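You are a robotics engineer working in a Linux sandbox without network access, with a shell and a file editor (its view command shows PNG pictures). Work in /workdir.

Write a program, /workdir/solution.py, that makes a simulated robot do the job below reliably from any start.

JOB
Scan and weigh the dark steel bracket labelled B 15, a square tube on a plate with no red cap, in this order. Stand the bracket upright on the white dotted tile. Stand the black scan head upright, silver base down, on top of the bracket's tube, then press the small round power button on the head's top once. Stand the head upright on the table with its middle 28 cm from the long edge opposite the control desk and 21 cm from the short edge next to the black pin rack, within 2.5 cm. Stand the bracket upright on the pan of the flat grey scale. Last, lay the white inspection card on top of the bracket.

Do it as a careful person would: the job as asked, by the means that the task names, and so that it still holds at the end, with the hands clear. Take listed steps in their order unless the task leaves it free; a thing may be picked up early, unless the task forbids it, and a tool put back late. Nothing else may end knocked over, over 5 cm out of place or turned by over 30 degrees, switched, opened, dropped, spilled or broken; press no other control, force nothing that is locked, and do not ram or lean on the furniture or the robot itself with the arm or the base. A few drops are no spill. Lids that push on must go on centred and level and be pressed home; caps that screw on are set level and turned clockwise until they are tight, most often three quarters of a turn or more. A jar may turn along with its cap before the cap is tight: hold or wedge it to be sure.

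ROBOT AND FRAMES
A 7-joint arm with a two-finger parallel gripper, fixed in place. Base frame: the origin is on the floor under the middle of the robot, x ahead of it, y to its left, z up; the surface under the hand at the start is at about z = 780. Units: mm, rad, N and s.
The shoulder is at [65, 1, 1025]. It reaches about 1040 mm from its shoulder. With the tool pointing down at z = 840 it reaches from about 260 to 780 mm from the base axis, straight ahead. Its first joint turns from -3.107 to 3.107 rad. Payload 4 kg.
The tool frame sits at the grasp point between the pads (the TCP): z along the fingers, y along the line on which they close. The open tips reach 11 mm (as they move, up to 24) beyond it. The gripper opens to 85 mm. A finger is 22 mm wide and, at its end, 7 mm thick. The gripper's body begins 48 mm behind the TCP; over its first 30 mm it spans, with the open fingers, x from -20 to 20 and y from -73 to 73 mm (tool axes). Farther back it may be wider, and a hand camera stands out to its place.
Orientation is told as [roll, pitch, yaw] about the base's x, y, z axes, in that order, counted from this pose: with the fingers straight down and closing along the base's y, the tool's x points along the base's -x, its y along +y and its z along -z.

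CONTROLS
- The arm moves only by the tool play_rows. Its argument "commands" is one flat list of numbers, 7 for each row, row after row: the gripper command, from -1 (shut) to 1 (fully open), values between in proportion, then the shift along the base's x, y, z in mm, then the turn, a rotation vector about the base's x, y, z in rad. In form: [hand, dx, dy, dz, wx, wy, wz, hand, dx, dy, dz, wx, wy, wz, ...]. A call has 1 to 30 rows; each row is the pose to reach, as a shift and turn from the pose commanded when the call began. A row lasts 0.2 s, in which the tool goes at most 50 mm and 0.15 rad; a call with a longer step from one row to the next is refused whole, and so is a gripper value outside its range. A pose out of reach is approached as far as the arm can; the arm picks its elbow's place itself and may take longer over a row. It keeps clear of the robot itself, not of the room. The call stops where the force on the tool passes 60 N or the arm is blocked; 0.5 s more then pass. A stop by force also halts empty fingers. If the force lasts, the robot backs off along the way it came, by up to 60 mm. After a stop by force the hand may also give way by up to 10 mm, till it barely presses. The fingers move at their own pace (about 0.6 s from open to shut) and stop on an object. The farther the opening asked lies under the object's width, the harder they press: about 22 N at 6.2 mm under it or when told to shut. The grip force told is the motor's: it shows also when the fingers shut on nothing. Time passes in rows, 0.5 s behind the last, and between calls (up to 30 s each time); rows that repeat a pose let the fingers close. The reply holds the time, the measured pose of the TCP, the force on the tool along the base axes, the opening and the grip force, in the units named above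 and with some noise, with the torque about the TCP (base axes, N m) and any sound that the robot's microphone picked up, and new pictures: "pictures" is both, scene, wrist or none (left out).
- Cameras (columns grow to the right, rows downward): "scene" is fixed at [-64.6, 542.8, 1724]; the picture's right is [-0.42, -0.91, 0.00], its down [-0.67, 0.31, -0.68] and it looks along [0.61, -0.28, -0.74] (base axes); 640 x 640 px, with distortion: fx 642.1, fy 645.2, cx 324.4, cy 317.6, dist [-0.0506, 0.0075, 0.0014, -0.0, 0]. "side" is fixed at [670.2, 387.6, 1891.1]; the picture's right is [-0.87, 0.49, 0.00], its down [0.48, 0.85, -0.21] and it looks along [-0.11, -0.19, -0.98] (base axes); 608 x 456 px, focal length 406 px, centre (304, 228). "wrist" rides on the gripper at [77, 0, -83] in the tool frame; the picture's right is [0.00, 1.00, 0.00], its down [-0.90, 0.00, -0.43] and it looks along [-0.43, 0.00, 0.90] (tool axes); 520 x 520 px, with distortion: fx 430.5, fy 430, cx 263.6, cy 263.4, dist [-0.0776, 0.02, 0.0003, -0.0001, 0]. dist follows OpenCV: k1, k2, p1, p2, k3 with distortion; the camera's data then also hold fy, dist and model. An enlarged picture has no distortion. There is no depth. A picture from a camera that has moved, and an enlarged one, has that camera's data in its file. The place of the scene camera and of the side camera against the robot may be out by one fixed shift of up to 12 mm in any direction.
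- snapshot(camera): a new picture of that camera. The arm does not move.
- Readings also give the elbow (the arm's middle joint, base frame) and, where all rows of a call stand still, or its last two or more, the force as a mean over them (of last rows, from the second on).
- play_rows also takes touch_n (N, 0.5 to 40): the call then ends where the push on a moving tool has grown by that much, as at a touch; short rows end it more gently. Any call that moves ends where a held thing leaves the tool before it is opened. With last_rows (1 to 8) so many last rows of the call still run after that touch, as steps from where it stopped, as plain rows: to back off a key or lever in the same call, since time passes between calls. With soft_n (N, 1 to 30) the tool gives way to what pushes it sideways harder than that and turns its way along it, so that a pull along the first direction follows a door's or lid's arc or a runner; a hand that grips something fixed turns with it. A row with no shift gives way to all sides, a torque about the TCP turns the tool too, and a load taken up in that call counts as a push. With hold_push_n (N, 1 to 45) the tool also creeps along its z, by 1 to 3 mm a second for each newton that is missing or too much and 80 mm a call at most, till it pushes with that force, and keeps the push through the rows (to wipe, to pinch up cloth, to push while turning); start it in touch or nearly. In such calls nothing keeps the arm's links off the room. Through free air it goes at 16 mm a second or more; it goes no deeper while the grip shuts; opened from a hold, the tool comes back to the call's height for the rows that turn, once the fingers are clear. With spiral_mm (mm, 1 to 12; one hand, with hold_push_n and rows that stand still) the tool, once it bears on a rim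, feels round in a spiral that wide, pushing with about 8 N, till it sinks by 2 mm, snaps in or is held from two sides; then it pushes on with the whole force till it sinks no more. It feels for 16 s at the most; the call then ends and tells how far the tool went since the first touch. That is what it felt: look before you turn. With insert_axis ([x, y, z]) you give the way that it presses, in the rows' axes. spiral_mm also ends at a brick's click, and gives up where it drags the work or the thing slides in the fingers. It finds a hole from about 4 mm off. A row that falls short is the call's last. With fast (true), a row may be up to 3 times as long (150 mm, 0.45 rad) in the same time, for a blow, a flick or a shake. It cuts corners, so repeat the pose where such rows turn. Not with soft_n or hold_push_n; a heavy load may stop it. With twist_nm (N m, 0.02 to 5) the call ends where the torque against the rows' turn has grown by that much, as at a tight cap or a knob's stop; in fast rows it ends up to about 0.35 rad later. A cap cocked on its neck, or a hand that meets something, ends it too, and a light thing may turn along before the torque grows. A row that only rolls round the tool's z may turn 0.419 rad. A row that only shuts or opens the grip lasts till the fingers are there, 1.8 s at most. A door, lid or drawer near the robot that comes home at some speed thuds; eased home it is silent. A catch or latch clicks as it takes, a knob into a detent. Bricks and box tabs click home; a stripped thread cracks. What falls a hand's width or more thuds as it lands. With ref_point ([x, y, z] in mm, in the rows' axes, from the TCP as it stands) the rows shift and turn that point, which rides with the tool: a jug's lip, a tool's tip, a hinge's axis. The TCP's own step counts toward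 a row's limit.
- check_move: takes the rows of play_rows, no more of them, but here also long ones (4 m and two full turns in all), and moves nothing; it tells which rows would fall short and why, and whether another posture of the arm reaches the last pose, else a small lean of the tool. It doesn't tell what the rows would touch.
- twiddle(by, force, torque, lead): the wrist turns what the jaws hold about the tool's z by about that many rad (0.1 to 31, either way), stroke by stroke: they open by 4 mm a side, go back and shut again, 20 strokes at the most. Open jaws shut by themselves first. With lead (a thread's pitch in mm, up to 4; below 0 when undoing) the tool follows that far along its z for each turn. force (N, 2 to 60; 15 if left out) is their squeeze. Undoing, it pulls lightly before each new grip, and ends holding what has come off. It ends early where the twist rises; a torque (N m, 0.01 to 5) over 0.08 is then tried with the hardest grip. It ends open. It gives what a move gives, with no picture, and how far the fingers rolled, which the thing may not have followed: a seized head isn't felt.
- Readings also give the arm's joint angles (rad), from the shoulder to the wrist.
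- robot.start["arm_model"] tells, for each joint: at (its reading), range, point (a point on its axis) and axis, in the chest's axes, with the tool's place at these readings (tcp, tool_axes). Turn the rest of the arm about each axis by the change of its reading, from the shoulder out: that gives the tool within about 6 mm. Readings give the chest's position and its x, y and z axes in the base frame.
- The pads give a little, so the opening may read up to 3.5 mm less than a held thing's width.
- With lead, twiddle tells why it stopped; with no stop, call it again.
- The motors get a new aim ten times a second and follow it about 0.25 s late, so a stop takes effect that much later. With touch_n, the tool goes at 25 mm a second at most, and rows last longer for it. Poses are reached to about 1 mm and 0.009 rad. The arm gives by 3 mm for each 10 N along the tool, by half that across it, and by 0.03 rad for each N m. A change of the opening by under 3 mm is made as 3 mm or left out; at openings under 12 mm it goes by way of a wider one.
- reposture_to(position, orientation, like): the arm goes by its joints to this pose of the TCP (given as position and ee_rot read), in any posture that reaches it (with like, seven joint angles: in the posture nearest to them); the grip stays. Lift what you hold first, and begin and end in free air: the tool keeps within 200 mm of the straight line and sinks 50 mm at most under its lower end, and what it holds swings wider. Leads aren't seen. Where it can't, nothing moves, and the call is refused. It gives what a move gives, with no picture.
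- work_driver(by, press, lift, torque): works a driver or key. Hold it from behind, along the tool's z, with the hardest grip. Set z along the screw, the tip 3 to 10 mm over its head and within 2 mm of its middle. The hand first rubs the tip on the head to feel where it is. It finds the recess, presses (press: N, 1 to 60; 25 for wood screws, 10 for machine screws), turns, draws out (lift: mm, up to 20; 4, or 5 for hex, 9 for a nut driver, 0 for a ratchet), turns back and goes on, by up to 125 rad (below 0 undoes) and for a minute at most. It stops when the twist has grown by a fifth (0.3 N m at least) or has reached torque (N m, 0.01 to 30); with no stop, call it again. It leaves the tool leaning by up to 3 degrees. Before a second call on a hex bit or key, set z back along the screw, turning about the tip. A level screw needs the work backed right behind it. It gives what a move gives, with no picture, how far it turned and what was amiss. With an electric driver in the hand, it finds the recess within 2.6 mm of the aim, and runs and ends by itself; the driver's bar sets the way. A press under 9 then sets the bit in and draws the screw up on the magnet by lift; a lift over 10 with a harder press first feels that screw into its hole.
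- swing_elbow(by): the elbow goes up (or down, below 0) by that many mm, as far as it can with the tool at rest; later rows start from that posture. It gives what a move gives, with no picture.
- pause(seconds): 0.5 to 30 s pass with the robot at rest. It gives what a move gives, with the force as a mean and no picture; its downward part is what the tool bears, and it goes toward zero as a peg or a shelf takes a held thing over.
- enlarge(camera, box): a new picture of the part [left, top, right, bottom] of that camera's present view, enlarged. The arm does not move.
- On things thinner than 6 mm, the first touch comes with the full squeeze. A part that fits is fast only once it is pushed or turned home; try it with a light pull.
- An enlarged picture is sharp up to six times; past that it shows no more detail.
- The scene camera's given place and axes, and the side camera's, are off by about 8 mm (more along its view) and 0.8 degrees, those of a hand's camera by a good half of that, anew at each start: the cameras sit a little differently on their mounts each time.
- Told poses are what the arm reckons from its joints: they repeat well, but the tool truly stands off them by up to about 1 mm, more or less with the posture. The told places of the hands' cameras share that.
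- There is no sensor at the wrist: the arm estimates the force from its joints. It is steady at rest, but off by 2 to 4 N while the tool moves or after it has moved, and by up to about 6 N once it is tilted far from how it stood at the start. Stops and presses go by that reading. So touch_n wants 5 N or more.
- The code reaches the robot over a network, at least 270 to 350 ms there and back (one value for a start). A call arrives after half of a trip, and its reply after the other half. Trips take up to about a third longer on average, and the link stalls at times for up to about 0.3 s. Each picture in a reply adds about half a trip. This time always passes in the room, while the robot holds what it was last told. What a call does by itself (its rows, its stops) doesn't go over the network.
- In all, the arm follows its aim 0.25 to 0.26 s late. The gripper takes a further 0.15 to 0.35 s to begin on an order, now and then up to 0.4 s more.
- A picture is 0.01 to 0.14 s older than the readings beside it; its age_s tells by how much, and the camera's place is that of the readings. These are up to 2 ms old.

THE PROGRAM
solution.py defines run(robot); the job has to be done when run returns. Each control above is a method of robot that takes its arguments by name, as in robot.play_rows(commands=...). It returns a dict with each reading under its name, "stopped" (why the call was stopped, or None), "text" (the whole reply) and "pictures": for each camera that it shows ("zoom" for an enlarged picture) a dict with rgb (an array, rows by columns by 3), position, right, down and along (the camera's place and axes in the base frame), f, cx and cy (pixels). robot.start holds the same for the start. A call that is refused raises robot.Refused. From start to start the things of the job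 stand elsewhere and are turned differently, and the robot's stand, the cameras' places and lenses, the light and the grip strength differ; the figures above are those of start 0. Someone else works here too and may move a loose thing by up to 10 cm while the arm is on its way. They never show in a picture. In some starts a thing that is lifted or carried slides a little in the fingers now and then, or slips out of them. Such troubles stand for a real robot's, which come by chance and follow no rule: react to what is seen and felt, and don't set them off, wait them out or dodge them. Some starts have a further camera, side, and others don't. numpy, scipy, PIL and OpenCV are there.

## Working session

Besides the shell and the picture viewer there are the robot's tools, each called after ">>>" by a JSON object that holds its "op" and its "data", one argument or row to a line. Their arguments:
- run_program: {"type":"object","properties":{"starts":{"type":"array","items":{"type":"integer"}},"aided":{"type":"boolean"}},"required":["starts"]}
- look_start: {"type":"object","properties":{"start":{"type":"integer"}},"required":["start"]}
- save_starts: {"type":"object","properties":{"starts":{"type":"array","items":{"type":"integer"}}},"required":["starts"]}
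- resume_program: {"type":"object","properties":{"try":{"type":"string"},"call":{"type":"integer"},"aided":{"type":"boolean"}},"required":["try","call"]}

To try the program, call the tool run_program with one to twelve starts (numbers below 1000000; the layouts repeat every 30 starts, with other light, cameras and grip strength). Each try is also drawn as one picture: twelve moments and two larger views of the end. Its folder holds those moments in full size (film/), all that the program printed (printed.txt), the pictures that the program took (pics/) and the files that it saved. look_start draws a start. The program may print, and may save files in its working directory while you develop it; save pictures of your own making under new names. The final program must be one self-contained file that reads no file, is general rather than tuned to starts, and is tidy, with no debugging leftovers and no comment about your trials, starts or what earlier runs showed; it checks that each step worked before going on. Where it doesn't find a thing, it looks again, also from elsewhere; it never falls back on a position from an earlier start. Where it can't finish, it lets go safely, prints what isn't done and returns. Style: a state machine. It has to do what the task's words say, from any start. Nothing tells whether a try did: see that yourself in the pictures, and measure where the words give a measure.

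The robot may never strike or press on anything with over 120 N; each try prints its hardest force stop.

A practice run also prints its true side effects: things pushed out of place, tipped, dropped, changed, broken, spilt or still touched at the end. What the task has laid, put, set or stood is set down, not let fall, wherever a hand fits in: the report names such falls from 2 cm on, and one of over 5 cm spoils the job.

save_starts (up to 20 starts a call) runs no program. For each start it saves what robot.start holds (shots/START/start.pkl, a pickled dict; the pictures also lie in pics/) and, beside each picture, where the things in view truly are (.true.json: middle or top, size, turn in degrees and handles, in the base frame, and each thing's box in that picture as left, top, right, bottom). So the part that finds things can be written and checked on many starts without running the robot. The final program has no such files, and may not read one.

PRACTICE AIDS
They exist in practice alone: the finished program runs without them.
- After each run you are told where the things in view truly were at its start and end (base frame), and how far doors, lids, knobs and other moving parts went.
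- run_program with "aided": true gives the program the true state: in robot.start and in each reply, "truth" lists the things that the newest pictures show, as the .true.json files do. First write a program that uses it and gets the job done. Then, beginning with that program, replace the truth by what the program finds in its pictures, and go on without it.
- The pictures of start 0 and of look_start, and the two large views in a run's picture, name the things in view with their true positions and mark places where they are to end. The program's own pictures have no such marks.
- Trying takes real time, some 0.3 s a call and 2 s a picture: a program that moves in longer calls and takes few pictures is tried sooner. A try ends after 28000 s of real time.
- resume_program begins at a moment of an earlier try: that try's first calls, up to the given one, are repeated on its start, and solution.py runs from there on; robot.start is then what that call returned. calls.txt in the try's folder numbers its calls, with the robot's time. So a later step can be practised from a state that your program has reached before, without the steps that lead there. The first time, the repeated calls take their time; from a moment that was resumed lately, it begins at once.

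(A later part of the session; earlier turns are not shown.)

>>> {"op": "run_program", "data": {
  "starts": [0,1,27],
  "aided": true
}}

```text
start 0: the program ran to its end; ended at 496 s after 195 calls; force stops 0; side effects: none; picture: runs/014_start0/film.png
truly, at the start (base frame, mm): welded bracket middle [359.0, 51.0, 815.0], turned -12.0 degrees; calibration tile middle [392.0, 429.0, 788.0], turned -178.0 degrees; black scan head middle [656.0, 34.0, 868.0], turned -90.0 degrees; scan head power button middle [675.0, -14.0, 923.0], slid to -0.0 (shut 0.0, open 2.0); welding table top top [665.0, 390.0, 780.0], turned 180.0 degrees; parts scale pan top [700.0, 356.0, 798.0], turned 180.0 degrees; index card middle [591.0, 601.0, 781.0], turned 147.0 degrees; pack catch lever middle [656.0, 45.0, 964.0], turned to 0.0 degrees (shut 0.0, open 90.0); battery pack middle [656.0, 72.0, 939.0], turned -90.0 degrees
truly, at the end (base frame, mm): welded bracket middle [711.0, 354.0, 833.0], turned -12.0 degrees; calibration tile middle [392.0, 429.0, 788.0], turned -178.0 degrees; black scan head middle [501.0, -68.0, 868.0], turned -120.0 degrees; scan head power button middle [493.0, -120.0, 923.0], slid to -0.0 (shut 0.0, open 2.0); welding table top top [665.0, 390.0, 780.0], turned 180.0 degrees; parts scale pan top [700.0, 356.0, 798.0], turned 180.0 degrees; index card middle [701.0, 355.0, 869.0], turned 173.0 degrees; pack catch lever middle [506.0, -59.0, 964.0], turned to 0.0 degrees (shut 0.0, open 90.0); battery pack middle [520.0, -35.0, 939.0], turned -120.0 degrees; large go gauge pin middle [805.0, -30.0, 817.0], turned 180.0 degrees; large no-go gauge pin middle [805.0, -84.0, 817.0], turned -160.0 degrees; medium go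 gauge pin middle [805.0, -137.0, 817.0], turned -140.0 degrees
truly, parts that move: scan head power button slides from 0 (shut) to 2 (open) mm: -0 at the start, -0 to 1.4 on the way, -0 at the end; pack catch lever turns from 0 (shut) to 90 (open) degrees: 0 at the start, 0 to 0 on the way, 0 at the end; parts scale tare button slides from 0 (shut) to 2 (open) mm: -0 at the start, -0 to -0 on the way, -0 at the end; emergency stop button slides from 0 (shut) to 8 (open) mm: 0 at the start, 0 to 0 on the way, 0 at the end; near clamp arm turns from 0 (shut) to 55 (open) degrees: -0.3 at the start, -0.3 to -0.3 on the way, -0.3 at the end; far clamp arm turns from 0 (shut) to 95 (open) degrees: -0.4 at the start, -0.4 to -0.4 on the way, -0.4 at the end; reset button slides from 0 (shut) to 4 (open) mm: -0 at the start, -0 to -0 on the way, -0 at the end; hatch down button slides from 0 (shut) to 4 (open) mm: -0 at the start, -0 to -0 on the way, -0 at the end
The job is done.

start 1: the program ran to its end; ended at 400 s after 158 calls; force stops 0; side effects: none; picture: runs/014_start1/film.png
truly, at the start (base frame, mm): welded bracket middle [344.0, 61.0, 815.0], turned -143.0 degrees; calibration tile middle [576.0, 48.0, 788.0], turned -163.0 degrees; black scan head middle [788.0, -83.0, 868.0], turned -90.0 degrees; scan head power button middle [807.0, -131.0, 923.0], slid to -0.0 (shut 0.0, open 2.0); welding table top top [665.0, 190.0, 780.0], turned 180.0 degrees; parts scale pan top [700.0, 242.0, 798.0], turned 180.0 degrees; index card middle [664.0, 489.0, 781.0], turned 32.0 degrees
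truly, at the end (base frame, mm): welded bracket middle [570.0, 43.0, 831.0], turned -143.0 degrees; calibration tile middle [576.0, 48.0, 788.0], turned -163.0 degrees; black scan head middle [781.0, -72.0, 868.0], turned -109.0 degrees; scan head power button middle [783.0, -124.0, 923.0], slid to -0.0 (shut 0.0, open 2.0); welding table top top [665.0, 190.0, 780.0], turned 180.0 degrees; parts scale pan top [700.0, 242.0, 798.0], turned 180.0 degrees; index card middle [664.0, 489.0, 781.0], turned 32.0 degrees; pack catch lever middle [784.0, -62.0, 964.0], turned to 0.0 degrees (shut 0.0, open 90.0); battery pack middle [793.0, -36.0, 939.0], turned -109.0 degrees; large go gauge pin middle [805.0, -230.0, 817.0], turned 180.0 degrees; near clamp arm middle [1042.0, -213.0, 1130.0], turned to -0.3 degrees (shut 0.0, open 55.0); large no-go gauge pin middle [805.0, -284.0, 817.0], turned -160.0 degrees; medium go gauge pin middle [805.0, -337.0, 817.0], turned -140.0 degrees; emergency stop button middle [920.0, 135.0, 870.0], slid to 0.0 (shut 0.0, open 8.0); far clamp lever middle [1010.0, 83.0, 858.0], turned to 0.0 degrees (shut 0.0, open 90.0); small go gauge pin middle [805.0, -390.0, 817.0], turned -120.0 degrees
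truly, parts that move: scan head power button slides from 0 (shut) to 2 (open) mm: -0 at the start, -0 to -0 on the way, -0 at the end; pack catch lever turns from 0 (shut) to 90 (open) degrees: 0 at the start, 0 to 0 on the way, 0 at the end; parts scale tare button slides from 0 (shut) to 2 (open) mm: -0 at the start, -0 to -0 on the way, -0 at the end; emergency stop button slides from 0 (shut) to 8 (open) mm: 0 at the start, 0 to 0 on the way, 0 at the end; reset button slides from 0 (shut) to 4 (open) mm: -0 at the start, -0 to -0 on the way, -0 at the end; far clamp lever turns from 0 (shut) to 90 (open) degrees: 0 at the start, 0 to 0 on the way, 0 at the end; hatch down button slides from 0 (shut) to 4 (open) mm: -0 at the start, -0 to -0 on the way, -0 at the end; near clamp arm turns from 0 (shut) to 55 (open) degrees: -0.3 at the start, -0.3 to -0.3 on the way, -0.3 at the end
Could not bring the scan head within reach: a move was cut short (the arm fell short of its pose).
Could not bring the scan head within reach: a move was cut short (the arm fell short of its pose).
Could not bring the scan head within reach: a move was cut short (stopped in row 15: the arm was blocked; the 
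Could not bring the scan head within reach: a move was cut short (the arm fell short of its pose).
Could not stand the scan head on the bracket: a move was cut short (the arm fell short of its pose).
Could not stand the scan head on the bracket: a move was cut short (the arm fell short of its pose).
Not done:

start 27: the program ran to its end; ended at 395 s after 156 calls; force stops 0; side effects: none; picture: runs/014_start27/film.png
truly, at the start (base frame, mm): welded bracket middle [610.0, -125.0, 815.0], turned 25.0 degrees; calibration tile middle [543.0, 189.0, 788.0], turned -178.0 degrees; black scan head middle [818.0, 42.0, 868.0], turned -90.0 degrees; scan head power button middle [837.0, -6.0, 923.0], slid to -0.0 (shut 0.0, open 2.0); welding table top top [715.0, 340.0, 780.0], turned 180.0 degrees; parts scale pan top [696.0, 262.0, 798.0], turned 180.0 degrees; index card middle [560.0, 633.0, 781.0], turned -53.0 degrees
truly, at the end (base frame, mm): welded bracket middle [552.0, 194.0, 832.0], turned 25.0 degrees; calibration tile middle [543.0, 189.0, 788.0], turned -178.0 degrees; black scan head middle [804.0, 55.0, 868.0], turned -105.0 degrees; scan head power button middle [809.0, 4.0, 923.0], slid to -0.0 (shut 0.0, open 2.0); welding table top top [715.0, 340.0, 780.0], turned 180.0 degrees; parts scale pan top [696.0, 262.0, 798.0], turned 180.0 degrees; index card middle [560.0, 633.0, 781.0], turned -53.0 degrees; pack catch lever middle [807.0, 66.0, 964.0], turned to 0.0 degrees (shut 0.0, open 90.0); battery pack middle [814.0, 92.0, 939.0], turned -105.0 degrees; large go gauge pin middle [855.0, -80.0, 817.0], turned 180.0 degrees; large no-go gauge pin middle [855.0, -134.0, 817.0], turned -160.0 degrees; near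 clamp arm middle [1092.0, -63.0, 1130.0], turned to -0.3 degrees (shut 0.0, open 55.0); medium go gauge pin middle [855.0, -187.0, 817.0], turned -140.0 degrees; small go gauge pin middle [855.0, -240.0, 817.0], turned -120.0 degrees; emergency stop button middle [970.0, 285.0, 870.0], slid to 0.0 (shut 0.0, open 8.0); parts scale middle [696.0, 280.0, 789.0], turned 180.0 degrees
truly, parts that move: scan head power button slides from 0 (shut) to 2 (open) mm: -0 at the start, -0 to -0 on the way, -0 at the end; pack catch lever turns from 0 (shut) to 90 (open) degrees: 0 at the start, 0 to 0 on the way, 0 at the end; parts scale tare button slides from 0 (shut) to 2 (open) mm: -0 at the start, -0 to -0 on the way, -0 at the end; emergency stop button slides from 0 (shut) to 8 (open) mm: 0 at the start, 0 to 0 on the way, 0 at the end; near clamp arm turns from 0 (shut) to 55 (open) degrees: -0.3 at the start, -0.3 to -0.3 on the way, -0.3 at the end; reset button slides from 0 (shut) to 4 (open) mm: -0 at the start, -0 to -0 on the way, -0 at the end; hatch down button slides from 0 (shut) to 4 (open) mm: -0 at the start, -0 to -0 on the way, -0 at the end; far clamp lever turns from 0 (shut) to 90 (open) degrees: 0 at the start, 0 to 0 on the way, 0 at the end
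Could not bring the scan head within reach: a move was cut short (stopped in row 15: the arm was blocked; the 
Could not bring the scan head within reach: a move was cut short (stopped in row 15: the arm was blocked; the 
Could not bring the scan head within reach: a move was cut short (the arm fell short of its pose).
Could not stand the scan head on the bracket: a move was cut short (stopped in row 9: the arm was blocked; the
Could not stand the scan head on the bracket: a move was cut short (stopped in row 9: the arm was blocked; the
Could not stand the scan head on the bracket: a move was cut short (stopped in row 9: the arm was blocked; the
Not done:
```

```bash
cd /workdir; python3 dev/log.py 14; python3 dev/log.py 14:1 head_into q | head -50
```

```text
== 014_start0
  MOUNT [ 2.6 -1.7  6.6] [-0.1 -0.5 -0.2] level 779.6 err [-0.3  0.1 -0.3] -0.5survey   SIGHT scan head MISSED ['0.82', '0.40', '0.30']
  TABLE [ 219.7 -278.7  779.7] -0.08 [ 220. -280.  780.]
head_to_bracket  68 186s play 4  p[388.6, 433.8, 1004.6] F[0.8, 0.8, -0.9] op 85.3 0.0   [scan head (388.0, 435.0, 954.0, -90.0, 0)]
final_check   SIGHT card MISSED ['0.44', '0.45', '0.41']
The job is done.
  confirm b0.7/0.7 h0.59/0.8 h0.51/0.8 b0.58/0.3
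== 014_start1
  MOUNT [-0.1  0.   5.8] [-0.3  0.3  0.2] level 780.9 err [-0.5  0.5  1. ] -0.5  TABLE [ 221. -479.  781.] 0.0 [ 220. -480.  780.]
bracket_to_tile   SIGHT bracket [576.3  47.9 797. ] err [-0.6 -0.4  1. ] 0.0 ['0.41', '0.44']
head_to_bracket   SIGHT bracket [576.6  48.  797. ] err [-0.4 -0.2  1. ] -0.2 ['0.51', '0.48']
head_into_reach  60 161s play 6  p[785.5, -81.9, 918.9] F[-0.1, -3.8, -2.1] op 77.2 27.4 ['stops so far: 1', 'stopped in row 6: the arm was blocked; the commanded pose is now the m']  [scan head (789.0, -80.0, 872.0, -96.0, 4)]
Could not bring the scan head within reach: a move was cut short (the arm fell short of its pose).
head_into_reach  62 165s play 4  p[786.7, -81.7, 918.2] F[2.5, -0.8, -0.2] op 85.2 0.0 ['stops so far: 1']  [scan head (792.0, -85.0, 868.0, -97.0, 0)]
head_into_reach  77 203s play 8  p[787.9, -82.4, 915.9] F[2.3, -2.7, -7.0] op 75.6 32.4 ['stops so far: 1']  [scan head (790.0, -82.0, 872.0, -103.0, 4)]
head_into_reach  79 207s play 6  p[788.1, -85.5, 916.6] F[2.6, -2.2, -3.3] op 74.8 30.3 ['stops so far: 2', 'stopped in row 6: the arm was blocked; the commanded pose is now the m']  [scan head (791.0, -84.0, 872.0, -104.0, 4)]
Could not bring the scan head within reach: a move was cut short (the arm fell short of its pose).
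head_into_reach  81 211s play 4  p[788.0, -84.6, 916.9] F[3.1, -0.9, 0.9] op 85.2 0.0 ['stops so far: 2']  [scan head (793.0, -88.0, 868.0, -104.0, 0)]
head_into_reach  99 256s play 15  p[786.2, -84.3, 916.4] F[1.5, -2.7, -5.4] op 74.0 29.7 ['stops so far: 3', 'stopped in row 15: the arm was blocked; the commanded pose is now the ']  [scan head (788.0, -83.0, 871.0, -109.0, 3)]
head_into_reach  101 262s play 10  p[783.5, -85.1, 915.5] F[2.1, -3.7, -4.7] op 74.0 29.5 ['stops so far: 4', 'stopped in row 10: the arm was blocked; the commanded pose is now the ']  [scan head (785.0, -82.0, 869.0, -109.0, 1)]
Could not bring the scan head within reach: a move was cut short (stopped in row 15: the arm was blocked; the commanded pose is now the measured one).
head_into_reach  120 307s play 6  p[782.8, -80.9, 910.3] F[-0.5, -2.1, -3.9] op 74.0 34.6 ['stops so far: 5', 'stopped in row 6: the arm was blocked; the commanded pose is now the m']
Could not bring the scan head within reach: a move was cut short (the arm fell short of its pose).
head_to_bracket  137 348s play 6  p[782.7, -76.1, 910.1] F[-0.2, 0.2, -4.9] op 74.0 35.1 ['stops so far: 6', 'stopped in row 6: the arm was blocked; the commanded pose is now the m']  [scan head (782.0, -74.0, 869.0, -109.0, 1)]
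Could not stand the scan head on the bracket: a move was cut short (the arm fell short of its pose).
head_to_bracket  154 389s play 6  p[782.1, -73.1, 905.1] F[0.1, -0.4, -3.7] op 74.0 35.0 ['stops so far: 7', 'stopped in row 6: the arm was blocked; the commanded pose is now the m']
Could not stand the scan head on the bracket: a move was cut short (the arm fell short of its pose).
Not done: stand the scan head on the bracket; press the power button; stand the scan head on its spot on the table; stand the bracket on the scale; slide the card over the table's edge; lay the card o
  confirm b0.73/0.5 h0.5/0.0 h0.56/1.5 h0.58/1.9 h0.46/1.1 h0.47/0.5 h0.52/2.9
== 014_start27
  MOUNT [-2.3  0.6 12.2] [0.1 0.  0.3] level 780.2 err [0.8 1.  0.3] -0.6survey   SIGHT scan head MISSED ['0.79', '0.41', '0.29']
  TABLE [ 272.  -329.   780.3] 0.0 [ 270. -330.  780.]
head_into_reach   SIGHT scan head [818.3  43.4 780.3] err [0.3 1.4 0.3] -0.0 ['0.48']
head_into_reach  61 164s play 15  p[814.0, 45.0, 919.5] F[0.3, -1.8, -1.9] op 75.9 34.8 ['stops so far: 1', 'stopped in row 15: the arm was blocked; the commanded pose is now the ']  [scan head (816.0, 46.0, 872.0, -98.0, 4)]
head_into_reach  63 169s play 10  p[812.3, 45.0, 921.9] F[1.1, -1.5, -4.3] op 74.8 37.6 ['stops so far: 2', 'stopped in row 10: the arm was blocked; the commanded pose is now the ']
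Could not bring the scan head within reach: a move was cut short (stopped in row 15: the arm was blocked; the commanded pose is now the measured one).
head_into_reach  65 173s play 4  p[811.6, 45.2, 922.3] F[-0.3, 0.0, 2.3] op 85.1 0.1 ['stops so far: 2']  [scan head (817.0, 43.0, 868.0, -98.0, 0)]
head_into_reach  80 211s play 15  p[813.2, 44.7, 914.3] F[1.0, -1.5, -3.9] op 73.9 33.6 ['stops so far: 3', 'stopped in row 15: the arm was blocked; the commanded pose is now the ']  [scan head (814.0, 46.0, 871.0, -105.0, 3)]
head_into_reach  82 216s play 10  p[808.2, 45.1, 913.3] F[-0.7, -2.8, -3.7] op 73.9 33.5 ['stops so far: 4', 'stopped in row 10: the arm was blocked; the commanded pose is now the ']  [scan head (808.0, 47.0, 870.0, -104.0, 2)]
Could not bring the scan head within reach: a move was cut short (stopped in row 15: the arm was blocked; the commanded pose is now the measured one).
head_into_reach  84 221s play 4  p[805.9, 44.7, 912.6] F[0.0, -0.4, 1.2] op 85.1 0.0 ['stops so far: 4']  [scan head (808.0, 45.0, 868.0, -104.0, 0)]
head_into_reach  101 260s play 6  p[807.7, 46.7, 910.8] F[-1.0, -0.2, -4.7] op 73.9 39.3 ['stops so far: 5', 'stopped in row 6: the arm was blocked; the commanded pose is now the m']
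Could not bring the scan head within reach: a move was cut short (the arm fell short of its pose).
head_to_bracket  116 298s play 9  p[806.9, 53.3, 910.6] F[-1.9, -1.5, -5.5] op 73.9 38.1 ['stops so far: 6', 'stopped in row 9: the arm was blocked; the commanded pose is now the m']  [scan head (806.0, 56.0, 870.0, -105.0, 1)]
head_to_bracket  118 302s play 7  p[805.6, 50.1, 911.6] F[-2.5, 0.2, -5.4] op 73.9 38.5 ['stops so far: 7', 'stopped in row 7: the arm was blocked; the commanded pose is now the m']  [scan head (804.0, 53.0, 871.0, -105.0, 3)]
Could not stand the scan head on the bracket: a move was cut short (stopped in row 9: the arm was blocked; the commanded pose is now the measured one).
head_to_bracket  133 339s play 9  p[805.5, 56.2, 910.2] F[-3.0, -1.4, -4.9] op 73.9 38.1 ['stops so far: 8', 'stopped in row 9: the arm was blocked; the commanded pose is now the m']  [scan head (805.0, 58.0, 869.0, -105.0, 1)]
head_to_bracket  135 343s play 7  p[803.7, 53.3, 911.0] F[-2.1, 0.0, -5.2] op 73.9 37.7 ['stops so far: 9', 'stopped in row 7: the arm was blocked; the commanded pose is now the m']  [scan head (802.0, 55.0, 870.0, -105.0, 2)]
Could not stand the scan head on the bracket: a move was cut short (stopped in row 9: the arm was blocked; the commanded pose is now the measured one).
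head_to_bracket  150 380s play 9  p[804.3, 57.5, 910.8] F[-2.0, -0.5, -5.1] op 73.9 38.8 ['stops so far: 10', 'stopped in row 9: the arm was blocked; the commanded pose is now the m']  [scan head (803.0, 59.0, 870.0, -105.0, 1)]
head_to_bracket  152 385s play 7  p[802.7, 55.0, 911.7] F[-2.8, -0.6, -4.9] op 73.9 38.3 ['stops so far: 11', 'stopped in row 7: the arm was blocked; the commanded pose is now the m']  [scan head (801.0, 56.0, 870.0, -106.0, 2)]
Could not stand the scan head on the bracket: a move was cut short (stopped in row 9: the arm was blocked; the commanded pose is now the measured one).
Not done: stand the scan head on the bracket; press the power button; stand the scan head on its spot on the table; stand the bracket on the scale; slide the card over the table's edge; lay the card o
  confirm b0.71/0.5 h0.54/0.8 h0.57/0.4 h0.46/1.3 h0.45/1.3 h0.44/1.2 h0.43/1.5
== 014_start1
STATE head_into_reach cpu 15
 PLAN 8.5 [(7.5, 74.0, 15), [717.22, -12.66, 780.96], -0.52, 0] [-0.6 0.8 -0.  0.7 -0.7 1.6 -1.1] cpu 2.4
 50 140s repo 0 p[680.3, -211.5, 1106.7] F[1.2, -2.5, 1.0] op 85.2 0.1 q -0.6 0.8 0.0 0.7 -0.7 1.6 -1.1
 SEE scan head 0.82 [786.7 -82.6 781. ] -91 err [-1.3 0.4 1. ] -0.9
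 SIGHT scan head [787. -82.4 781. ] err [-1.  0.6 1. ] -0.7
 52 144s play 9 p[747.0, -144.9, 1000.9] F[1.9, -2.0, 2.2] op 85.2 0.0 q -0.5 1.0 0.0 0.7 -0.7 1.4 -1.1
 SEE scan head 0.57 [787.1 -83.3 781. ] -92 err [-0.9 -0.3 1. ] -1.8
 SIGHT scan head [786.6 -82.8 781. ] err [-1.4 0.2 1. ] -0.4
 54 148s play 8 p[774.6, -110.8, 948.1] F[0.3, -2.8, 2.2] op 85.2 0.0 q -0.4 1.1 0.0 0.5 -0.7 1.5 -1.2
confirm scan head 0.5 0.0
 56 152s play 13 {'touch_n': 10} p[787.6, -82.8, 908.5] F[0.4, -1.2, 1.9] op 85.2 0.0 q -0.4 1.2 0.0 0.6 -0.7 1.4 -1.2
 57 154s play 4 p[787.3, -84.4, 910.0] F[1.9, -2.8, 3.1] op 81.1 34.8 q -0.4 1.2 0.0 0.5 -0.7 1.5 -1.2
 58 157s play 8 p[785.0, -79.3, 916.2] F[-1.3, -2.7, -7.5] op 79.2 33.4 q -0.4 1.2 0.0 0.5 -0.7 1.5 -1.2  [scan head (787.0, -79.0, 871.0, -94.0, 3)]
 59 158s play 4 p[785.1, -79.4, 916.2] F[-1.5, -2.7, -7.0] op 79.2 33.6 q -0.4 1.2 0.0 0.5 -0.7 1.5 -1.2
 60 161s play 6 p[785.5, -81.9, 918.9] F[-0.1, -3.8, -2.1] op 77.2 27.4 q -0.4 1.2 0.0 0.5 -0.7 1.5 -1.2 ['stops so far: 1', 'stopped in row 6: the arm was blocked; the commanded pose is now the m'] [scan head (789
 61 163s play 10 {'touch_n': 8} p[785.3, -83.4, 918.4] F[2.4, -3.7, 0.9] op 77.2 34.5 q -0.4 1.2 0.0 0.5 -0.7 1.5 -1.2 ['stops so far: 1', 'touch]
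Could not bring the scan head within reach: a move was cut short (the arm fell short of its pose).
 62 165s play 4 p[786.7, -81.7, 918.2] F[2.5, -0.8, -0.2] op 85.2 0.0 q -0.4 1.2 0.0 0.5 -0.7 1.5 -1.2 ['stops so far: 1'] [scan head (792.0, -85.0, 868.0, -97.0, 0)]
 63 169s play 16 p[771.0, -114.6, 1086.0] F[1.1, -3.8, -1.4] op 85.2 0.0 q -0.4 0.8 0.0 0.7 -0.7 1.4 -1.2 ['stops so far: 1']
 64 171s play 4 p[771.0, -114.7, 1085.8] F[1.3, -3.7, -1.3] op 85.2 0.1 q -0.4 0.8 0.0 0.7 -0.7 1.4 -1.2 ['stops so far: 1']
STATE head_into_reach cpu 21
 PLAN 8.3 [(6.0, 74.0, 12), [709.19, -11.41, 780.96], -0.52, 0] None cpu 2.0
 67 182s play 13 p[675.4, -209.7, 1108.4] F[2.6, -1.6, 2.8] op 85.2 0.1 q -0.6 0.8 0.0 0.7 -0.7 1.6 -1.1 ['stops so far: 1']
 SEE scan head 0.77 [789.8 -86.3 781. ] -99 err [-1.2 -0.3 1. ] -1.0
 SIGHT scan head [789.8 -86.3 781. ] err [-1.2 -0.3 1. ] -1.0
 PLAN 4.5 [(4.5, 74.0, 9), [719.76, -16.33, 780.96], -0.52, 0] None cpu 1.2
 69 187s play 6 p[682.8, -208.8, 1107.9] F[0.9, -1.1, -0.2] op 85.2 0.0 q -0.6 0.8 0.1 0.7 -0.7 1.6 -1.2 ['stops so far: 1']
 SEE scan head 0.80 [789.6 -85.8 781. ] -99 err [-1.4 0.2 1. ] -0.6
 SIGHT scan head [789.5 -85.9 781. ] err [-1.5 0.1 1. ] -0.8
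 71 190s play 9 p[748.6, -146.5, 1001.4] F[2.0, -1.9, 2.0] op 85.2 0.0 q -0.5 0.9 0.1 0.7 -0.7 1.4 -1.2 ['stops so far: 1']
 SEE scan head 0.59 [789.4 -85.9 781. ] -98 err [-1.6 0.1 1. ] -0.4
 SIGHT scan head [789.3 -86. 781. ] err [-1.7 0.  1. ] -0.6
 73 194s play 8 p[778.3, -113.0, 946.0] F[2.6, 0.5, 2.0] op 85.2 0.0 q -0.4 1.2 0.1 0.4 -0.7 1.6 -1.4 ['stops so far: 1']
confirm scan head 0.56 1.5
 75 198s play 13 {'touch_n': 10} p[789.8, -86.0, 906.0] F[2.4, -2.7, 1.8] op 85.2 0.1 q -0.4 1.2 0.1 0.5 -0.7 1.5 -1.3 ['stops so far: 1']
 76 200s play 4 p[789.3, -88.1, 907.8] F[4.1, -3.6, 4.8] op 79.2 35.2 q -0.4 1.2 0.1 0.4 -0.7 1.5 -1.4 ['stops so far: 1'] [scan head (789.0, -87.0, 869.0, -100.0, 0)]
 77 203s play 8 p[787.9, -82.4, 915.9] F[2.3, -2.7, -7.0] op 75.6 32.4 q -0.4 1.2 0.1 0.4 -0.7 1.5 -1.4 ['stops so far: 1'] [scan head (790.0, -82.0, 872.0, -103.0, 4)]
 78 205s play 4 p[787.9, -82.3, 915.9] F[2.2, -2.8, -6.9] op 75.6 32.4 q -0.4 1.2 0.1 0.4 -0.7 1.5 -1.4 ['stops so far: 1']
 79 207s play 6 p[788.1, -85.5, 916.6] F[2.6, -2.2, -3.3] op 74.8 30.3 q -0.4 1.2 0.1 0.4 -0.7 1.6 -1.4 ['stops so far: 2', 'stopped in row 6: the arm was blocked; the commanded pose is now the m'] [scan head (791.
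 80 209s play 10 {'touch_n': 8} p[787.0, -84.4, 917.0] F[3.0, -1.4, 0.4] op 74.8 30.1 q -0.4 1.2 0.1 0.4 -0.7 1.5 -1.4 ['stops so far: 2', 'touch]
Could not bring the scan head within reach: a move was cut short (the arm fell short of its pose).
 81 211s play 4 p[788.0, -84.6, 916.9] F[3.1, -0.9, 0.9] op 85.2 0.0 q -0.4 1.2 0.1 0.4 -0.7 1.5 -1.4 ['stops so far: 2'] [scan head (793.0, -88.0, 868.0, -104.0, 0)]
 82 215s play 16 p[774.1, -117.3, 1085.2] F[2.6, -2.5, 1.2] op 85.2 0.0 q -0.4 0.8 0.0 0.7 -0.7 1.4 -1.3 ['stops so far: 2']
 83 217s play 4 p[774.1, -117.2, 1085.0] F[2.6, -2.5, 1.4] op 85.2 0.1 q -0.4 0.8 0.0 0.7 -0.7 1.4 -1.3 ['stops so far: 2']
STATE head_into_reach cpu 27
 PLAN 4.5 [(4.5, 74.0, 9), [752.99, -11.92, 780.96], 0.0, 0] None cpu 1.2
 86 228s play 14 p[679.3, -205.4, 1108.7] F[1.6, -0.9, 1.4] op 85.2 0.0 q -0.6 0.8 0.1 0.7 -0.7 1.6 -1.2 ['stops so far: 2']
 SEE scan head 0.78 [790.4 -88.4 781. ] -105 err [-1.6 0.6 1. ] -0.8
 SIGHT scan head [790.4 -88.3 781. ] err [-1.6 0.7 1. ] -0.4Exception ignored on flushing sys.stdout:
BrokenPipeError: [Errno 32] Broken pipe
```

View /workdir/runs/014_start0/film.png

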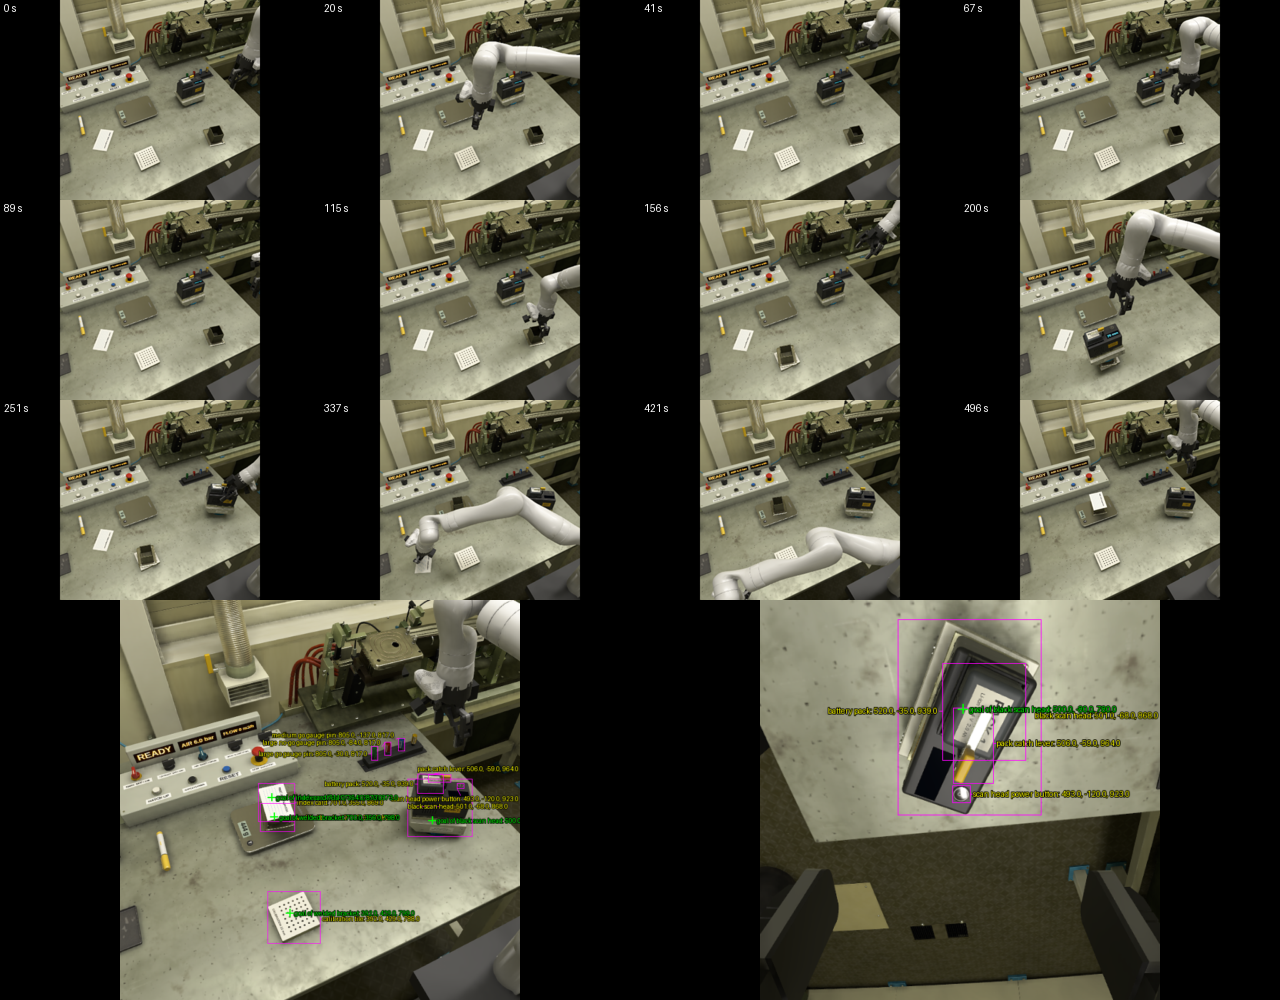

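```bash
cd /workdir; grep -E '^   \. (5[6-9]|6[01]|9[6-9]|10[01]|11[6-9]|13[3-6]) ' runs/014_start1/log.txt | cut -c1-260; echo; grep -E '^   \. (6[3-8]|8[4-9]) ' runs/014_start0/log.txt | cut -c1-240; echo; grep -E '^   \. (5[7-9]|6[0-4]) ' runs/014_start27/log.txt | cut -c1-240; echo; grep -n -A14 'STATE head_to_bracket' runs/013_start1/printed.txt | cut -c1-240 | head -40
```

```text
   . 56 152s play 13 {'touch_n': 10} p[787.6, -82.8, 908.5] F[0.4, -1.2, 1.9] T[0.07, -0.14, 0.07] op 85.2 0.0 q -0.4 1.2 0.0 0.6 -0.7 1.4 -1.2  
   . 57 154s play 4  p[787.3, -84.4, 910.0] F[1.9, -2.8, 3.1] T[0.24, 0.44, 0.08] op 81.1 34.8 q -0.4 1.2 0.0 0.5 -0.7 1.5 -1.2  
   . 58 157s play 8  p[785.0, -79.3, 916.2] F[-1.3, -2.7, -7.5] T[0.23, 0.46, 0.24] op 79.2 33.4 q -0.4 1.2 0.0 0.5 -0.7 1.5 -1.2   [scan head (787.0, -79.0, 871.0, -94.0, 3)]
   . 59 158s play 4  p[785.1, -79.4, 916.2] F[-1.5, -2.7, -7.0] T[0.27, 0.42, 0.22] op 79.2 33.6 q -0.4 1.2 0.0 0.5 -0.7 1.5 -1.2  
   . 60 161s play 6  p[785.5, -81.9, 918.9] F[-0.1, -3.8, -2.1] T[0.48, 0.44, 0.11] op 77.2 27.4 q -0.4 1.2 0.0 0.5 -0.7 1.5 -1.2 ['stops so far: 1', 'stopped in row 6: the arm was blocked; the commanded pose is now the m']  [scan head (789.0, -80.0, 872.0, -9
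   . 61 163s play 10 {'touch_n': 8} p[785.3, -83.4, 918.4] F[2.4, -3.7, 0.9] T[0.16, 0.42, 0.18] op 77.2 34.5 q -0.4 1.2 0.0 0.5 -0.7 1.5 -1.2 ['stops so far: 1', 'stopped in row 5: the force on the tool changed by as much as was aske'] 
   . 96 snapshot {'camera': 'wrist'}
   . 97 250s play 13 {'touch_n': 10} p[791.3, -88.7, 906.1] F[2.0, -1.6, 2.2] T[-0.02, 0.11, 0.26] op 85.2 0.1 q -0.3 1.1 0.1 0.6 -0.7 1.4 -1.3 ['stops so far: 2'] 
   . 98 252s play 4  p[790.6, -90.7, 907.3] F[3.8, -2.9, 1.3] T[0.31, 0.32, 0.1] op 79.2 34.4 q -0.4 1.1 0.1 0.6 -0.7 1.4 -1.4 ['stops so far: 2']  [scan head (791.0, -89.0, 868.0, -106.0, 0)]
   . 99 256s play 15  p[786.2, -84.3, 916.4] F[1.5, -2.7, -5.4] T[0.19, 0.21, 0.05] op 74.0 29.7 q -0.4 1.2 0.1 0.5 -0.7 1.5 -1.5 ['stops so far: 3', 'stopped in row 15: the arm was blocked; the commanded pose is now the ']  [scan head (788.0, -83.0, 871.0, -1
   . 100 258s play 4  p[786.2, -84.5, 916.3] F[2.4, -2.7, -3.8] T[0.19, 0.14, 0.0] op 74.0 29.6 q -0.4 1.2 0.1 0.5 -0.7 1.5 -1.5 ['stops so far: 3'] 
   . 101 262s play 10  p[783.5, -85.1, 915.5] F[2.1, -3.7, -4.7] T[0.28, 0.23, 0.28] op 74.0 29.5 q -0.4 1.2 0.1 0.4 -0.7 1.6 -1.5 ['stops so far: 4', 'stopped in row 10: the arm was blocked; the commanded pose is now the ']  [scan head (785.0, -82.0, 869.0, -
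   . 116 298s play 13 {'touch_n': 10} p[784.7, -82.5, 903.2] F[2.8, -2.1, 4.1] T[-0.17, 0.07, 0.37] op 84.8 0.6 q -0.4 1.3 0.0 0.4 -0.8 1.6 -1.4 ['stops so far: 4'] 
   . 117 300s play 4  p[784.3, -84.7, 908.9] F[1.9, -4.5, 9.1] T[-0.06, 0.72, 0.62] op 74.0 34.9 q -0.4 1.2 0.0 0.4 -0.8 1.6 -1.4 ['stops so far: 4'] 
   . 118 303s play 7  p[783.6, -81.2, 910.0] F[3.1, -4.0, -8.9] T[-0.44, -0.28, 0.3] op 74.0 35.4 q -0.4 1.2 0.0 0.4 -0.8 1.6 -1.5 ['stops so far: 4']  [scan head (783.0, -80.0, 869.0, -109.0, 1)]
   . 119 304s play 4  p[783.6, -80.9, 910.1] F[3.4, -4.1, -10.0] T[-0.45, -0.2, 0.29] op 74.0 35.3 q -0.4 1.2 0.0 0.4 -0.8 1.6 -1.5 ['stops so far: 4'] 
   . 133 339s play 13 {'touch_n': 10} p[783.9, -79.2, 902.9] F[2.6, -1.6, 2.5] T[-0.13, 0.19, 0.33] op 85.2 0.1 q -0.4 1.2 0.0 0.5 -0.8 1.5 -1.4 ['stops so far: 5'] 
   . 134 341s play 4  p[783.0, -80.8, 909.2] F[-0.2, -1.3, 10.9] T[-0.55, 0.43, -0.2] op 74.0 35.8 q -0.4 1.2 0.0 0.4 -0.8 1.5 -1.4 ['stops so far: 5'] 
   . 135 344s play 7  p[783.1, -77.6, 909.9] F[2.8, -4.8, -8.1] T[-0.23, -0.37, 0.22] op 74.0 35.7 q -0.4 1.2 0.0 0.4 -0.8 1.6 -1.4 ['stops so far: 5']  [scan head (783.0, -76.0, 869.0, -109.0, 1)]
   . 136 345s play 4  p[783.2, -77.6, 909.9] F[2.6, -5.0, -7.2] T[-0.27, -0.4, 0.24] op 74.0 35.6 q -0.4 1.2 0.0 0.4 -0.8 1.6 -1.4 ['stops so far: 5'] 

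   . 63 169s play 4  p[655.4, 33.1, 903.6] F[0.5, -2.0, 7.1] T[-0.14, 0.65, 0.57] op 74.0 21.7 q -0.4 0.9 -0.5 1.1 -0.3 1.3 -1.3  
   . 64 171s play 8  p[654.4, 35.7, 925.0] F[0.7, -0.4, -19.2] T[-0.08, -0.22, 0.1] op 74.0 21.8 q -0.4 0.9 -0.5 1.1 -0.3 1.3 -1.4   [scan head (655.0, 36.0, 890.0, -90.0, 0)]
   . 65 177s play 26  p[371.9, 332.4, 1018.5] F[-0.7, -0.9, -19.1] T[-0.04, -0.25, 0.05] op 74.0 21.7 q -0.1 0.3 -0.7 1.9 -0.5 0.7 -1.8   [scan head (372.0, 333.0, 983.0, -90.0, 0)]
   . 66 180s play 7  p[389.3, 433.7, 1019.2] F[1.6, -1.5, -17.5] T[-0.11, 0.02, 0.18] op 74.0 21.5 q 0.2 0.4 -0.6 1.7 -0.3 0.7 -2.1   [scan head (389.0, 435.0, 984.0, -90.0, 0)]
   . 67 183s play 20 {'touch_n': 8} p[388.1, 434.7, 1000.2] F[0.8, -0.9, -17.9] T[-0.07, -0.16, 0.3] op 74.0 22.0 q 0.2 0.4 -0.6 1.7 -0.3 0.6 -2.1 ['stopped in row 9: the force on the tool changed by as much as was aske']  [scan head (388.0
   . 68 186s play 4  p[388.6, 433.8, 1004.6] F[0.8, 0.8, -0.9] T[-0.02, 0.07, 0.32] op 85.3 0.0 q 0.2 0.4 -0.6 1.7 -0.3 0.6 -2.1   [scan head (388.0, 435.0, 954.0, -90.0, 0)]
   . 84 225s play 8  p[387.4, 285.5, 1200.6] F[-1.2, 1.3, -0.4] T[-0.32, -0.23, 0.06] op 85.3 0.1 q -0.2 0.1 -0.6 1.5 -0.5 1.4 -1.9  
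   . 85 snapshot {'camera': 'wrist'}
   . 86 229s play 9  p[386.9, 366.4, 1085.3] F[1.3, 0.3, -1.7] T[-0.12, -0.2, 0.43] op 85.3 0.1 q 0.0 0.2 -0.6 1.7 -0.4 0.9 -2.0  
   . 87 snapshot {'camera': 'wrist'}
   . 88 234s play 8  p[388.5, 405.9, 1029.1] F[1.0, 0.9, -0.5] T[-0.18, -0.19, 0.38] op 85.3 0.1 q 0.1 0.4 -0.6 1.7 -0.4 0.7 -2.0  
   . 89 snapshot {'camera': 'wrist'}

   . 57 153s play 8  p[806.6, 15.3, 946.7] F[1.8, 0.5, -0.5] T[-0.16, 0.29, 0.07] op 85.1 0.0 q -0.2 1.1 0.0 0.6 -0.7 1.4 -1.3  
   . 58 snapshot {'camera': 'wrist'}
   . 59 157s play 13 {'touch_n': 10} p[819.8, 43.8, 907.9] F[2.5, -1.0, 1.1] T[-0.08, 0.53, 0.11] op 85.1 0.0 q -0.2 1.1 0.0 0.6 -0.7 1.3 -1.3  
   . 60 159s play 4  p[818.8, 42.7, 908.4] F[1.6, -0.3, 4.2] T[-0.19, 0.82, 0.25] op 82.1 36.9 q -0.2 1.1 0.0 0.6 -0.7 1.3 -1.3  
   . 61 164s play 15  p[814.0, 45.0, 919.5] F[0.3, -1.8, -1.9] T[-0.14, 0.52, -0.06] op 75.9 34.8 q -0.2 1.2 0.0 0.4 -0.7 1.5 -1.5 ['stops so far: 1', 'stopped in row 15: the arm was blocked; the commanded pose is now the ']  [scan head (81
   . 62 165s play 4  p[813.9, 44.3, 919.3] F[-0.3, -2.9, -0.3] T[0.0, 0.33, -0.07] op 75.9 35.7 q -0.2 1.2 0.0 0.4 -0.7 1.5 -1.5 ['stops so far: 1'] 
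   . 63 169s play 10  p[812.3, 45.0, 921.9] F[1.1, -1.5, -4.3] T[-0.05, 0.34, -0.22] op 74.8 37.6 q -0.2 1.2 0.0 0.3 -0.7 1.5 -1.5 ['stops so far: 2', 'stopped in row 10: the arm was blocked; the commanded pose is now the '] 
   . 64 171s play 12 {'touch_n': 8} p[810.3, 44.8, 922.4] F[1.1, -1.3, -0.9] T[-0.06, 0.64, 0.01] op 74.8 37.8 q -0.2 1.2 0.0 0.4 -0.7 1.5 -1.4 ['stops so far: 2', 'stopped in row 5: the force on the tool changed by as much as was aske'] 

87:STATE head_to_bracket cpu 11
88-  PLAN 0.5 [1.69] None cpu 0.1
89-   . 49 124s play 10  p[571.8, 87.1, 1088.9] F[1.3, -1.7, 0.4] T[0.19, 0.17, -0.25] op 85.2 0.1 q 0.6 0.6 0.8 1.1 -0.2 1.6 1.7  
90-   . 50 snapshot {'camera': 'wrist'}
91-  SEE bracket 0.64 [577.4  49.2 796.8] -146 err [-0.6  1.2  0.8] -3.4
92-  PLAN 7.3 [(6.0, 74.0, 12), -0.52, -70] [-0.6  0.8 -0.   0.7 -0.7  1.6 -1.1] cpu 3.4
93-   . 51 138s repo 0  p[681.1, -209.5, 1106.7] F[2.0, -3.2, 1.0] T[0.26, 0.08, 0.28] op 85.2 0.1 q -0.6 0.8 0.0 0.7 -0.7 1.6 -1.1  
94-   . 52 snapshot {'camera': 'wrist'}
95-  SEE scan head 0.82 [787.  -82.5 780.8] -91 err [-1.   0.5  0.8] -0.8
96-   . 53 142s play 9  p[746.6, -144.2, 1001.2] F[0.3, -2.0, 1.1] T[0.08, -0.1, 0.08] op 85.2 0.1 q -0.5 0.9 0.0 0.7 -0.7 1.4 -1.1  
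97-   . 54 snapshot {'camera': 'wrist'}
98-  SEE scan head 0.60 [786.3 -83.1 780.8] -91 err [-1.7 -0.1  0.8] -0.8
99-   . 55 145s play 8  p[775.6, -110.8, 947.1] F[0.6, -0.8, 3.2] T[-0.24, -0.11, 0.04] op 85.2 0.0 q -0.4 1.2 0.0 0.4 -0.7 1.6 -1.3  
100-   . 56 149s play 13 {'touch_n': 10} p[787.5, -83.5, 906.3] F[2.8, -1.2, 2.5] T[-0.01, 0.17, 0.31] op 85.2 0.0 q -0.4 1.2 0.0 0.4 -0.7 1.5 -1.2  
101-   . 57 snapshot {'camera': 'wrist'}
--
110:STATE head_to_bracket cpu 16
111-  PLAN 0.9 [-2.31] None cpu 0.1
112-   . 65 176s play 13  p[550.4, 20.4, 1088.6] F[2.2, -1.0, 1.1] T[0.17, 0.15, -0.01] op 85.2 0.1 q 0.7 0.7 1.5 1.3 -0.9 1.7 -1.7 ['stops so far: 1'] 
113-   . 66 snapshot {'camera': 'wrist'}
114-  SEE bracket 0.69 [567.5  45.6 796.8] -137 err [-2.5 -3.4  0.8] 1.7
115-  PLAN 8.6 [(7.5, 74.0, 15), -1.05, 250] [-0.6  0.8 -0.   0.7 -0.7  1.5 -1.2] cpu 3.6
116-   . 67 186s repo 0  p[693.2, -207.5, 1106.8] F[1.9, -1.5, 0.4] T[0.1, 0.12, 0.12] op 85.2 0.1 q -0.6 0.8 0.0 0.7 -0.7 1.6 -1.2 ['stops so far: 1'] 
117-   . 68 snapshot {'camera': 'wrist'}
118-  SEE scan head 0.51 [791.5 -93.  780.8] -98 err [-3.5 -9.   0.8] 0.4
119-  PLAN 4.6 [(4.5, 74.0, 9), -1.05, 0] None cpu 2.9
120-   . 69 192s play 5  p[682.8, -214.9, 1108.6] F[3.2, -1.9, 2.0] T[0.14, 0.34, 0.32] op 85.2 0.1 q -0.6 0.8 0.0 0.7 -0.7 1.6 -1.2 ['stops so far: 1'] 
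121-   . 70 snapshot {'camera': 'wrist'}
122-  SEE scan head 0.80 [793.6 -83.  780.8] -98 err [-1.4  1.   0.8] -0.4
123-  PLAN 4.5 [(4.5, 74.0, 9), -0.52, 0] None cpu 2.6
124-   . 71 198s play 5  p[686.4, -205.8, 1107.6] F[1.3, -2.7, 1.1] T[0.23, -0.02, 0.18] op 85.2 0.0 q -0.6 0.8 0.0 0.7 -0.7 1.6 -1.2 ['stops so far: 1'] 
--
141:STATE head_to_bracket cpu 28
142-  PLAN 0.4 [-1.11] None cpu 0.1
143-   . 85 236s play 14  p[587.4, 14.2, 1089.1] F[2.6, -0.1, 2.6] T[0.03, 0.3, -0.04] op 85.2 0.0 q -0.0 0.6 0.0 0.9 -0.1 1.7 -1.1 ['stops so far: 2'] 
144-   . 86 snapshot {'camera': 'wrist'}
145-  SEE bracket 0.68 [567.6  47.4 796.8] -143 err [-1.4 -2.6  0.8] -4.0
146-  PLAN 6.2 [(6.0, 74.0, 12), 0.0, 250] None cpu 2.8
147-   . 87 243s play 14  p[694.4, -203.1, 1108.4] F[0.7, -1.4, 1.7] T[0.04, 0.09, 0.13] op 85.2 0.0 q -0.6 0.8 0.0 0.7 -0.7 1.5 -1.3 ['stops so far: 2'] 
148-   . 88 snapshot {'camera': 'wrist'}
```

```bash
cd /workdir; ls runs/014_start1; sed -n '56,60p' runs/014_start1/calls.txt | cut -c1-400; ls runs; grep -h -E ' op 7[3-9]\.' runs/013_start1/printed.txt runs/013_start27/printed.txt | cut -c1-230 | sed 's/ T\[[^]]*\]//'
```

```text
calls.txt
film
film.png
log.txt
mount.npy
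pics
printed.txt
shots.pkl
solution.py
56 152.1 s play_rows
57 154.2 s play_rows
58 156.7 s play_rows
59 158.3 s play_rows
60 160.9 s play_rows
003_start0
004_start0
005_start0
006_start0
007_start0
008_start0
011_start0
012_start0
012_start1
012_start27
013_start0
013_start1
013_start27
014_start0
014_start1
014_start27
   . 59 154s play 7  p[784.5, -80.5, 914.6] F[0.0, -3.8, -7.8] op 78.0 32.8 q -0.4 1.2 0.0 0.4 -0.7 1.6 -1.3   [scan head (786.0, -79.0, 871.0, -95.0, 3)]
   . 60 158s play 21  p[718.4, 47.6, 925.8] F[-1.8, -1.9, -9.9] op 74.0 35.5 q -0.2 1.0 0.1 0.9 -0.7 1.4 -1.5 ['stops so far: 1', 'stopped in row 14: the arm was blocked; the commanded pose is now the ']  [bra
   . 61 163s play 23  p[786.8, -82.8, 925.1] F[0.9, 1.7, -5.8] op 74.0 35.3 q -0.4 1.3 0.0 0.2 -0.6 1.6 -1.3 ['stops so far: 1']  [scan head (794.0, -81.0, 875.0, -97.0, 8)]
   . 62 165s play 14 {'touch_n': 8} p[786.7, -83.4, 924.7] F[3.4, 0.4, -2.6] op 74.0 35.4 q -0.4 1.3 0.0 0.2 -0.6 1.6 -1.3 ['stops so far: 1', 'stopped in row 5: the force on the tool changed by as much as was 
   . 78 211s play 4  p[793.1, -84.9, 905.9] F[4.1, -4.3, 2.7] op 79.2 34.0 q -0.4 1.2 0.0 0.4 -0.6 1.5 -1.4 ['stops so far: 1']  [scan head (793.0, -84.0, 869.0, -99.0, 0)]
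   . 79 214s play 7  p[791.6, -80.8, 910.5] F[0.1, -2.4, -8.4] op 77.2 34.5 q -0.4 1.2 0.0 0.4 -0.6 1.5 -1.4 ['stops so far: 1']  [scan head (793.0, -80.0, 871.0, -101.0, 3)]
   . 80 217s play 20  p[692.4, -19.6, 924.9] F[0.6, -2.8, -16.5] op 74.0 35.6 q -0.3 0.9 0.0 1.0 -0.6 1.4 -1.5 ['stops so far: 2', 'stopped in row 12: the arm was blocked; the commanded pose is now the ']  [sc
   . 81 223s play 22  p[790.9, -81.2, 916.9] F[-2.1, -0.4, -6.2] op 74.0 34.9 q -0.4 1.2 0.0 0.4 -0.6 1.6 -1.4 ['stops so far: 2']  [scan head (795.0, -81.0, 873.0, -103.0, 6)]
   . 82 225s play 10 {'touch_n': 8} p[790.9, -82.1, 916.8] F[0.4, -1.3, -4.5] op 74.0 35.5 q -0.4 1.2 0.0 0.4 -0.6 1.6 -1.4 ['stops so far: 2', 'stopped in row 9: the force on the tool changed by as much as was
   . 95 260s play 7  p[796.8, -85.4, 918.2] F[-0.4, -1.6, -8.7] op 76.3 29.0 q -0.4 1.1 0.0 0.7 -0.7 1.3 -1.4 ['stops so far: 2']  [scan head (800.0, -85.0, 873.0, -112.0, 5)]
   . 96 266s play 26  p[545.0, -64.4, 1016.0] F[1.2, -1.0, -14.4] op 74.0 29.9 q -0.5 0.5 0.0 1.5 -0.6 1.4 -1.1 ['stops so far: 2']  [scan head (547.0, -60.0, 967.0, -105.0, 2)]
   . 97 269s play 8  p[575.0, 57.7, 1015.9] F[0.4, -3.0, -14.9] op 74.0 30.6 q -0.3 0.5 -0.0 1.5 -0.6 1.2 -1.3 ['stops so far: 2']  [scan head (576.0, 62.0, 967.0, -105.0, 2)]
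   . 99 272s play 16 {'touch_n': 8} p[574.9, 57.3, 1004.0] F[1.7, -1.5, -13.0] op 74.0 30.3 q -0.3 0.5 -0.0 1.5 -0.7 1.2 -1.3 ['stops so far: 2', 'stopped in row 11: the force on the tool changed by as much as 
   . 123 327s play 4  p[576.4, 58.9, 989.8] F[2.6, -1.9, 3.6] op 74.0 35.9 q -0.3 0.5 -0.0 1.6 -0.7 1.1 -1.3 ['stops so far: 2'] 
   . 124 330s play 7  p[575.6, 60.5, 1006.4] F[2.4, -2.5, -16.3] op 74.0 35.7 q -0.3 0.5 -0.0 1.5 -0.7 1.2 -1.3 ['stops so far: 2']  [scan head (576.0, 61.0, 971.0, -105.0, 1)]
   . 125 336s play 26  p[519.7, -259.9, 920.0] F[2.0, -1.6, -15.3] op 74.0 34.8 q -0.8 0.7 0.1 1.5 -0.7 1.1 -1.1 ['stops so far: 2']  [scan head (520.0, -260.0, 884.0, -135.0, 0)]
   . 126 338s play 3  p[500.6, -268.5, 920.2] F[0.3, -1.6, -14.7] op 74.0 35.4 q -0.8 0.6 0.1 1.6 -0.7 1.1 -1.0 ['stops so far: 2']  [scan head (501.0, -268.0, 884.0, -135.0, 1)]
   . 128 342s play 13 {'touch_n': 8} p[500.7, -269.8, 904.1] F[-0.4, -1.5, -14.1] op 74.0 35.3 q -0.8 0.7 0.1 1.6 -0.8 1.1 -1.0 ['stops so far: 2', 'stopped in row 12: the force on the tool changed by as much 
   . 77 197s play 7  p[815.9, 44.9, 912.7] F[-2.3, -2.3, -6.3] op 78.3 37.7 q -0.2 1.2 0.0 0.4 -0.7 1.5 -1.4   [scan head (817.0, 45.0, 871.0, -94.0, 3)]
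   . 78 204s play 26  p[526.0, 46.0, 1020.1] F[0.3, 2.3, -17.7] op 73.9 36.5 q -0.3 0.5 -0.0 1.5 -0.6 1.3 -1.1   [scan head (527.0, 61.0, 974.0, -90.0, 14)]
   . 79 207s play 9  p[539.0, 193.0, 1019.9] F[0.0, -1.0, -16.3] op 73.9 36.5 q -0.0 0.5 -0.1 1.5 -0.6 1.2 -1.4   [scan head (540.0, 207.0, 974.0, -90.0, 14)]
   . 81 210s play 18 {'touch_n': 8} p[537.5, 193.2, 1008.3] F[-1.0, 0.1, -9.1] op 73.9 36.4 q -0.0 0.5 -0.1 1.6 -0.6 1.1 -1.3 ['stopped in row 10: the force on the tool changed by as much as was ask']  [scan 
```

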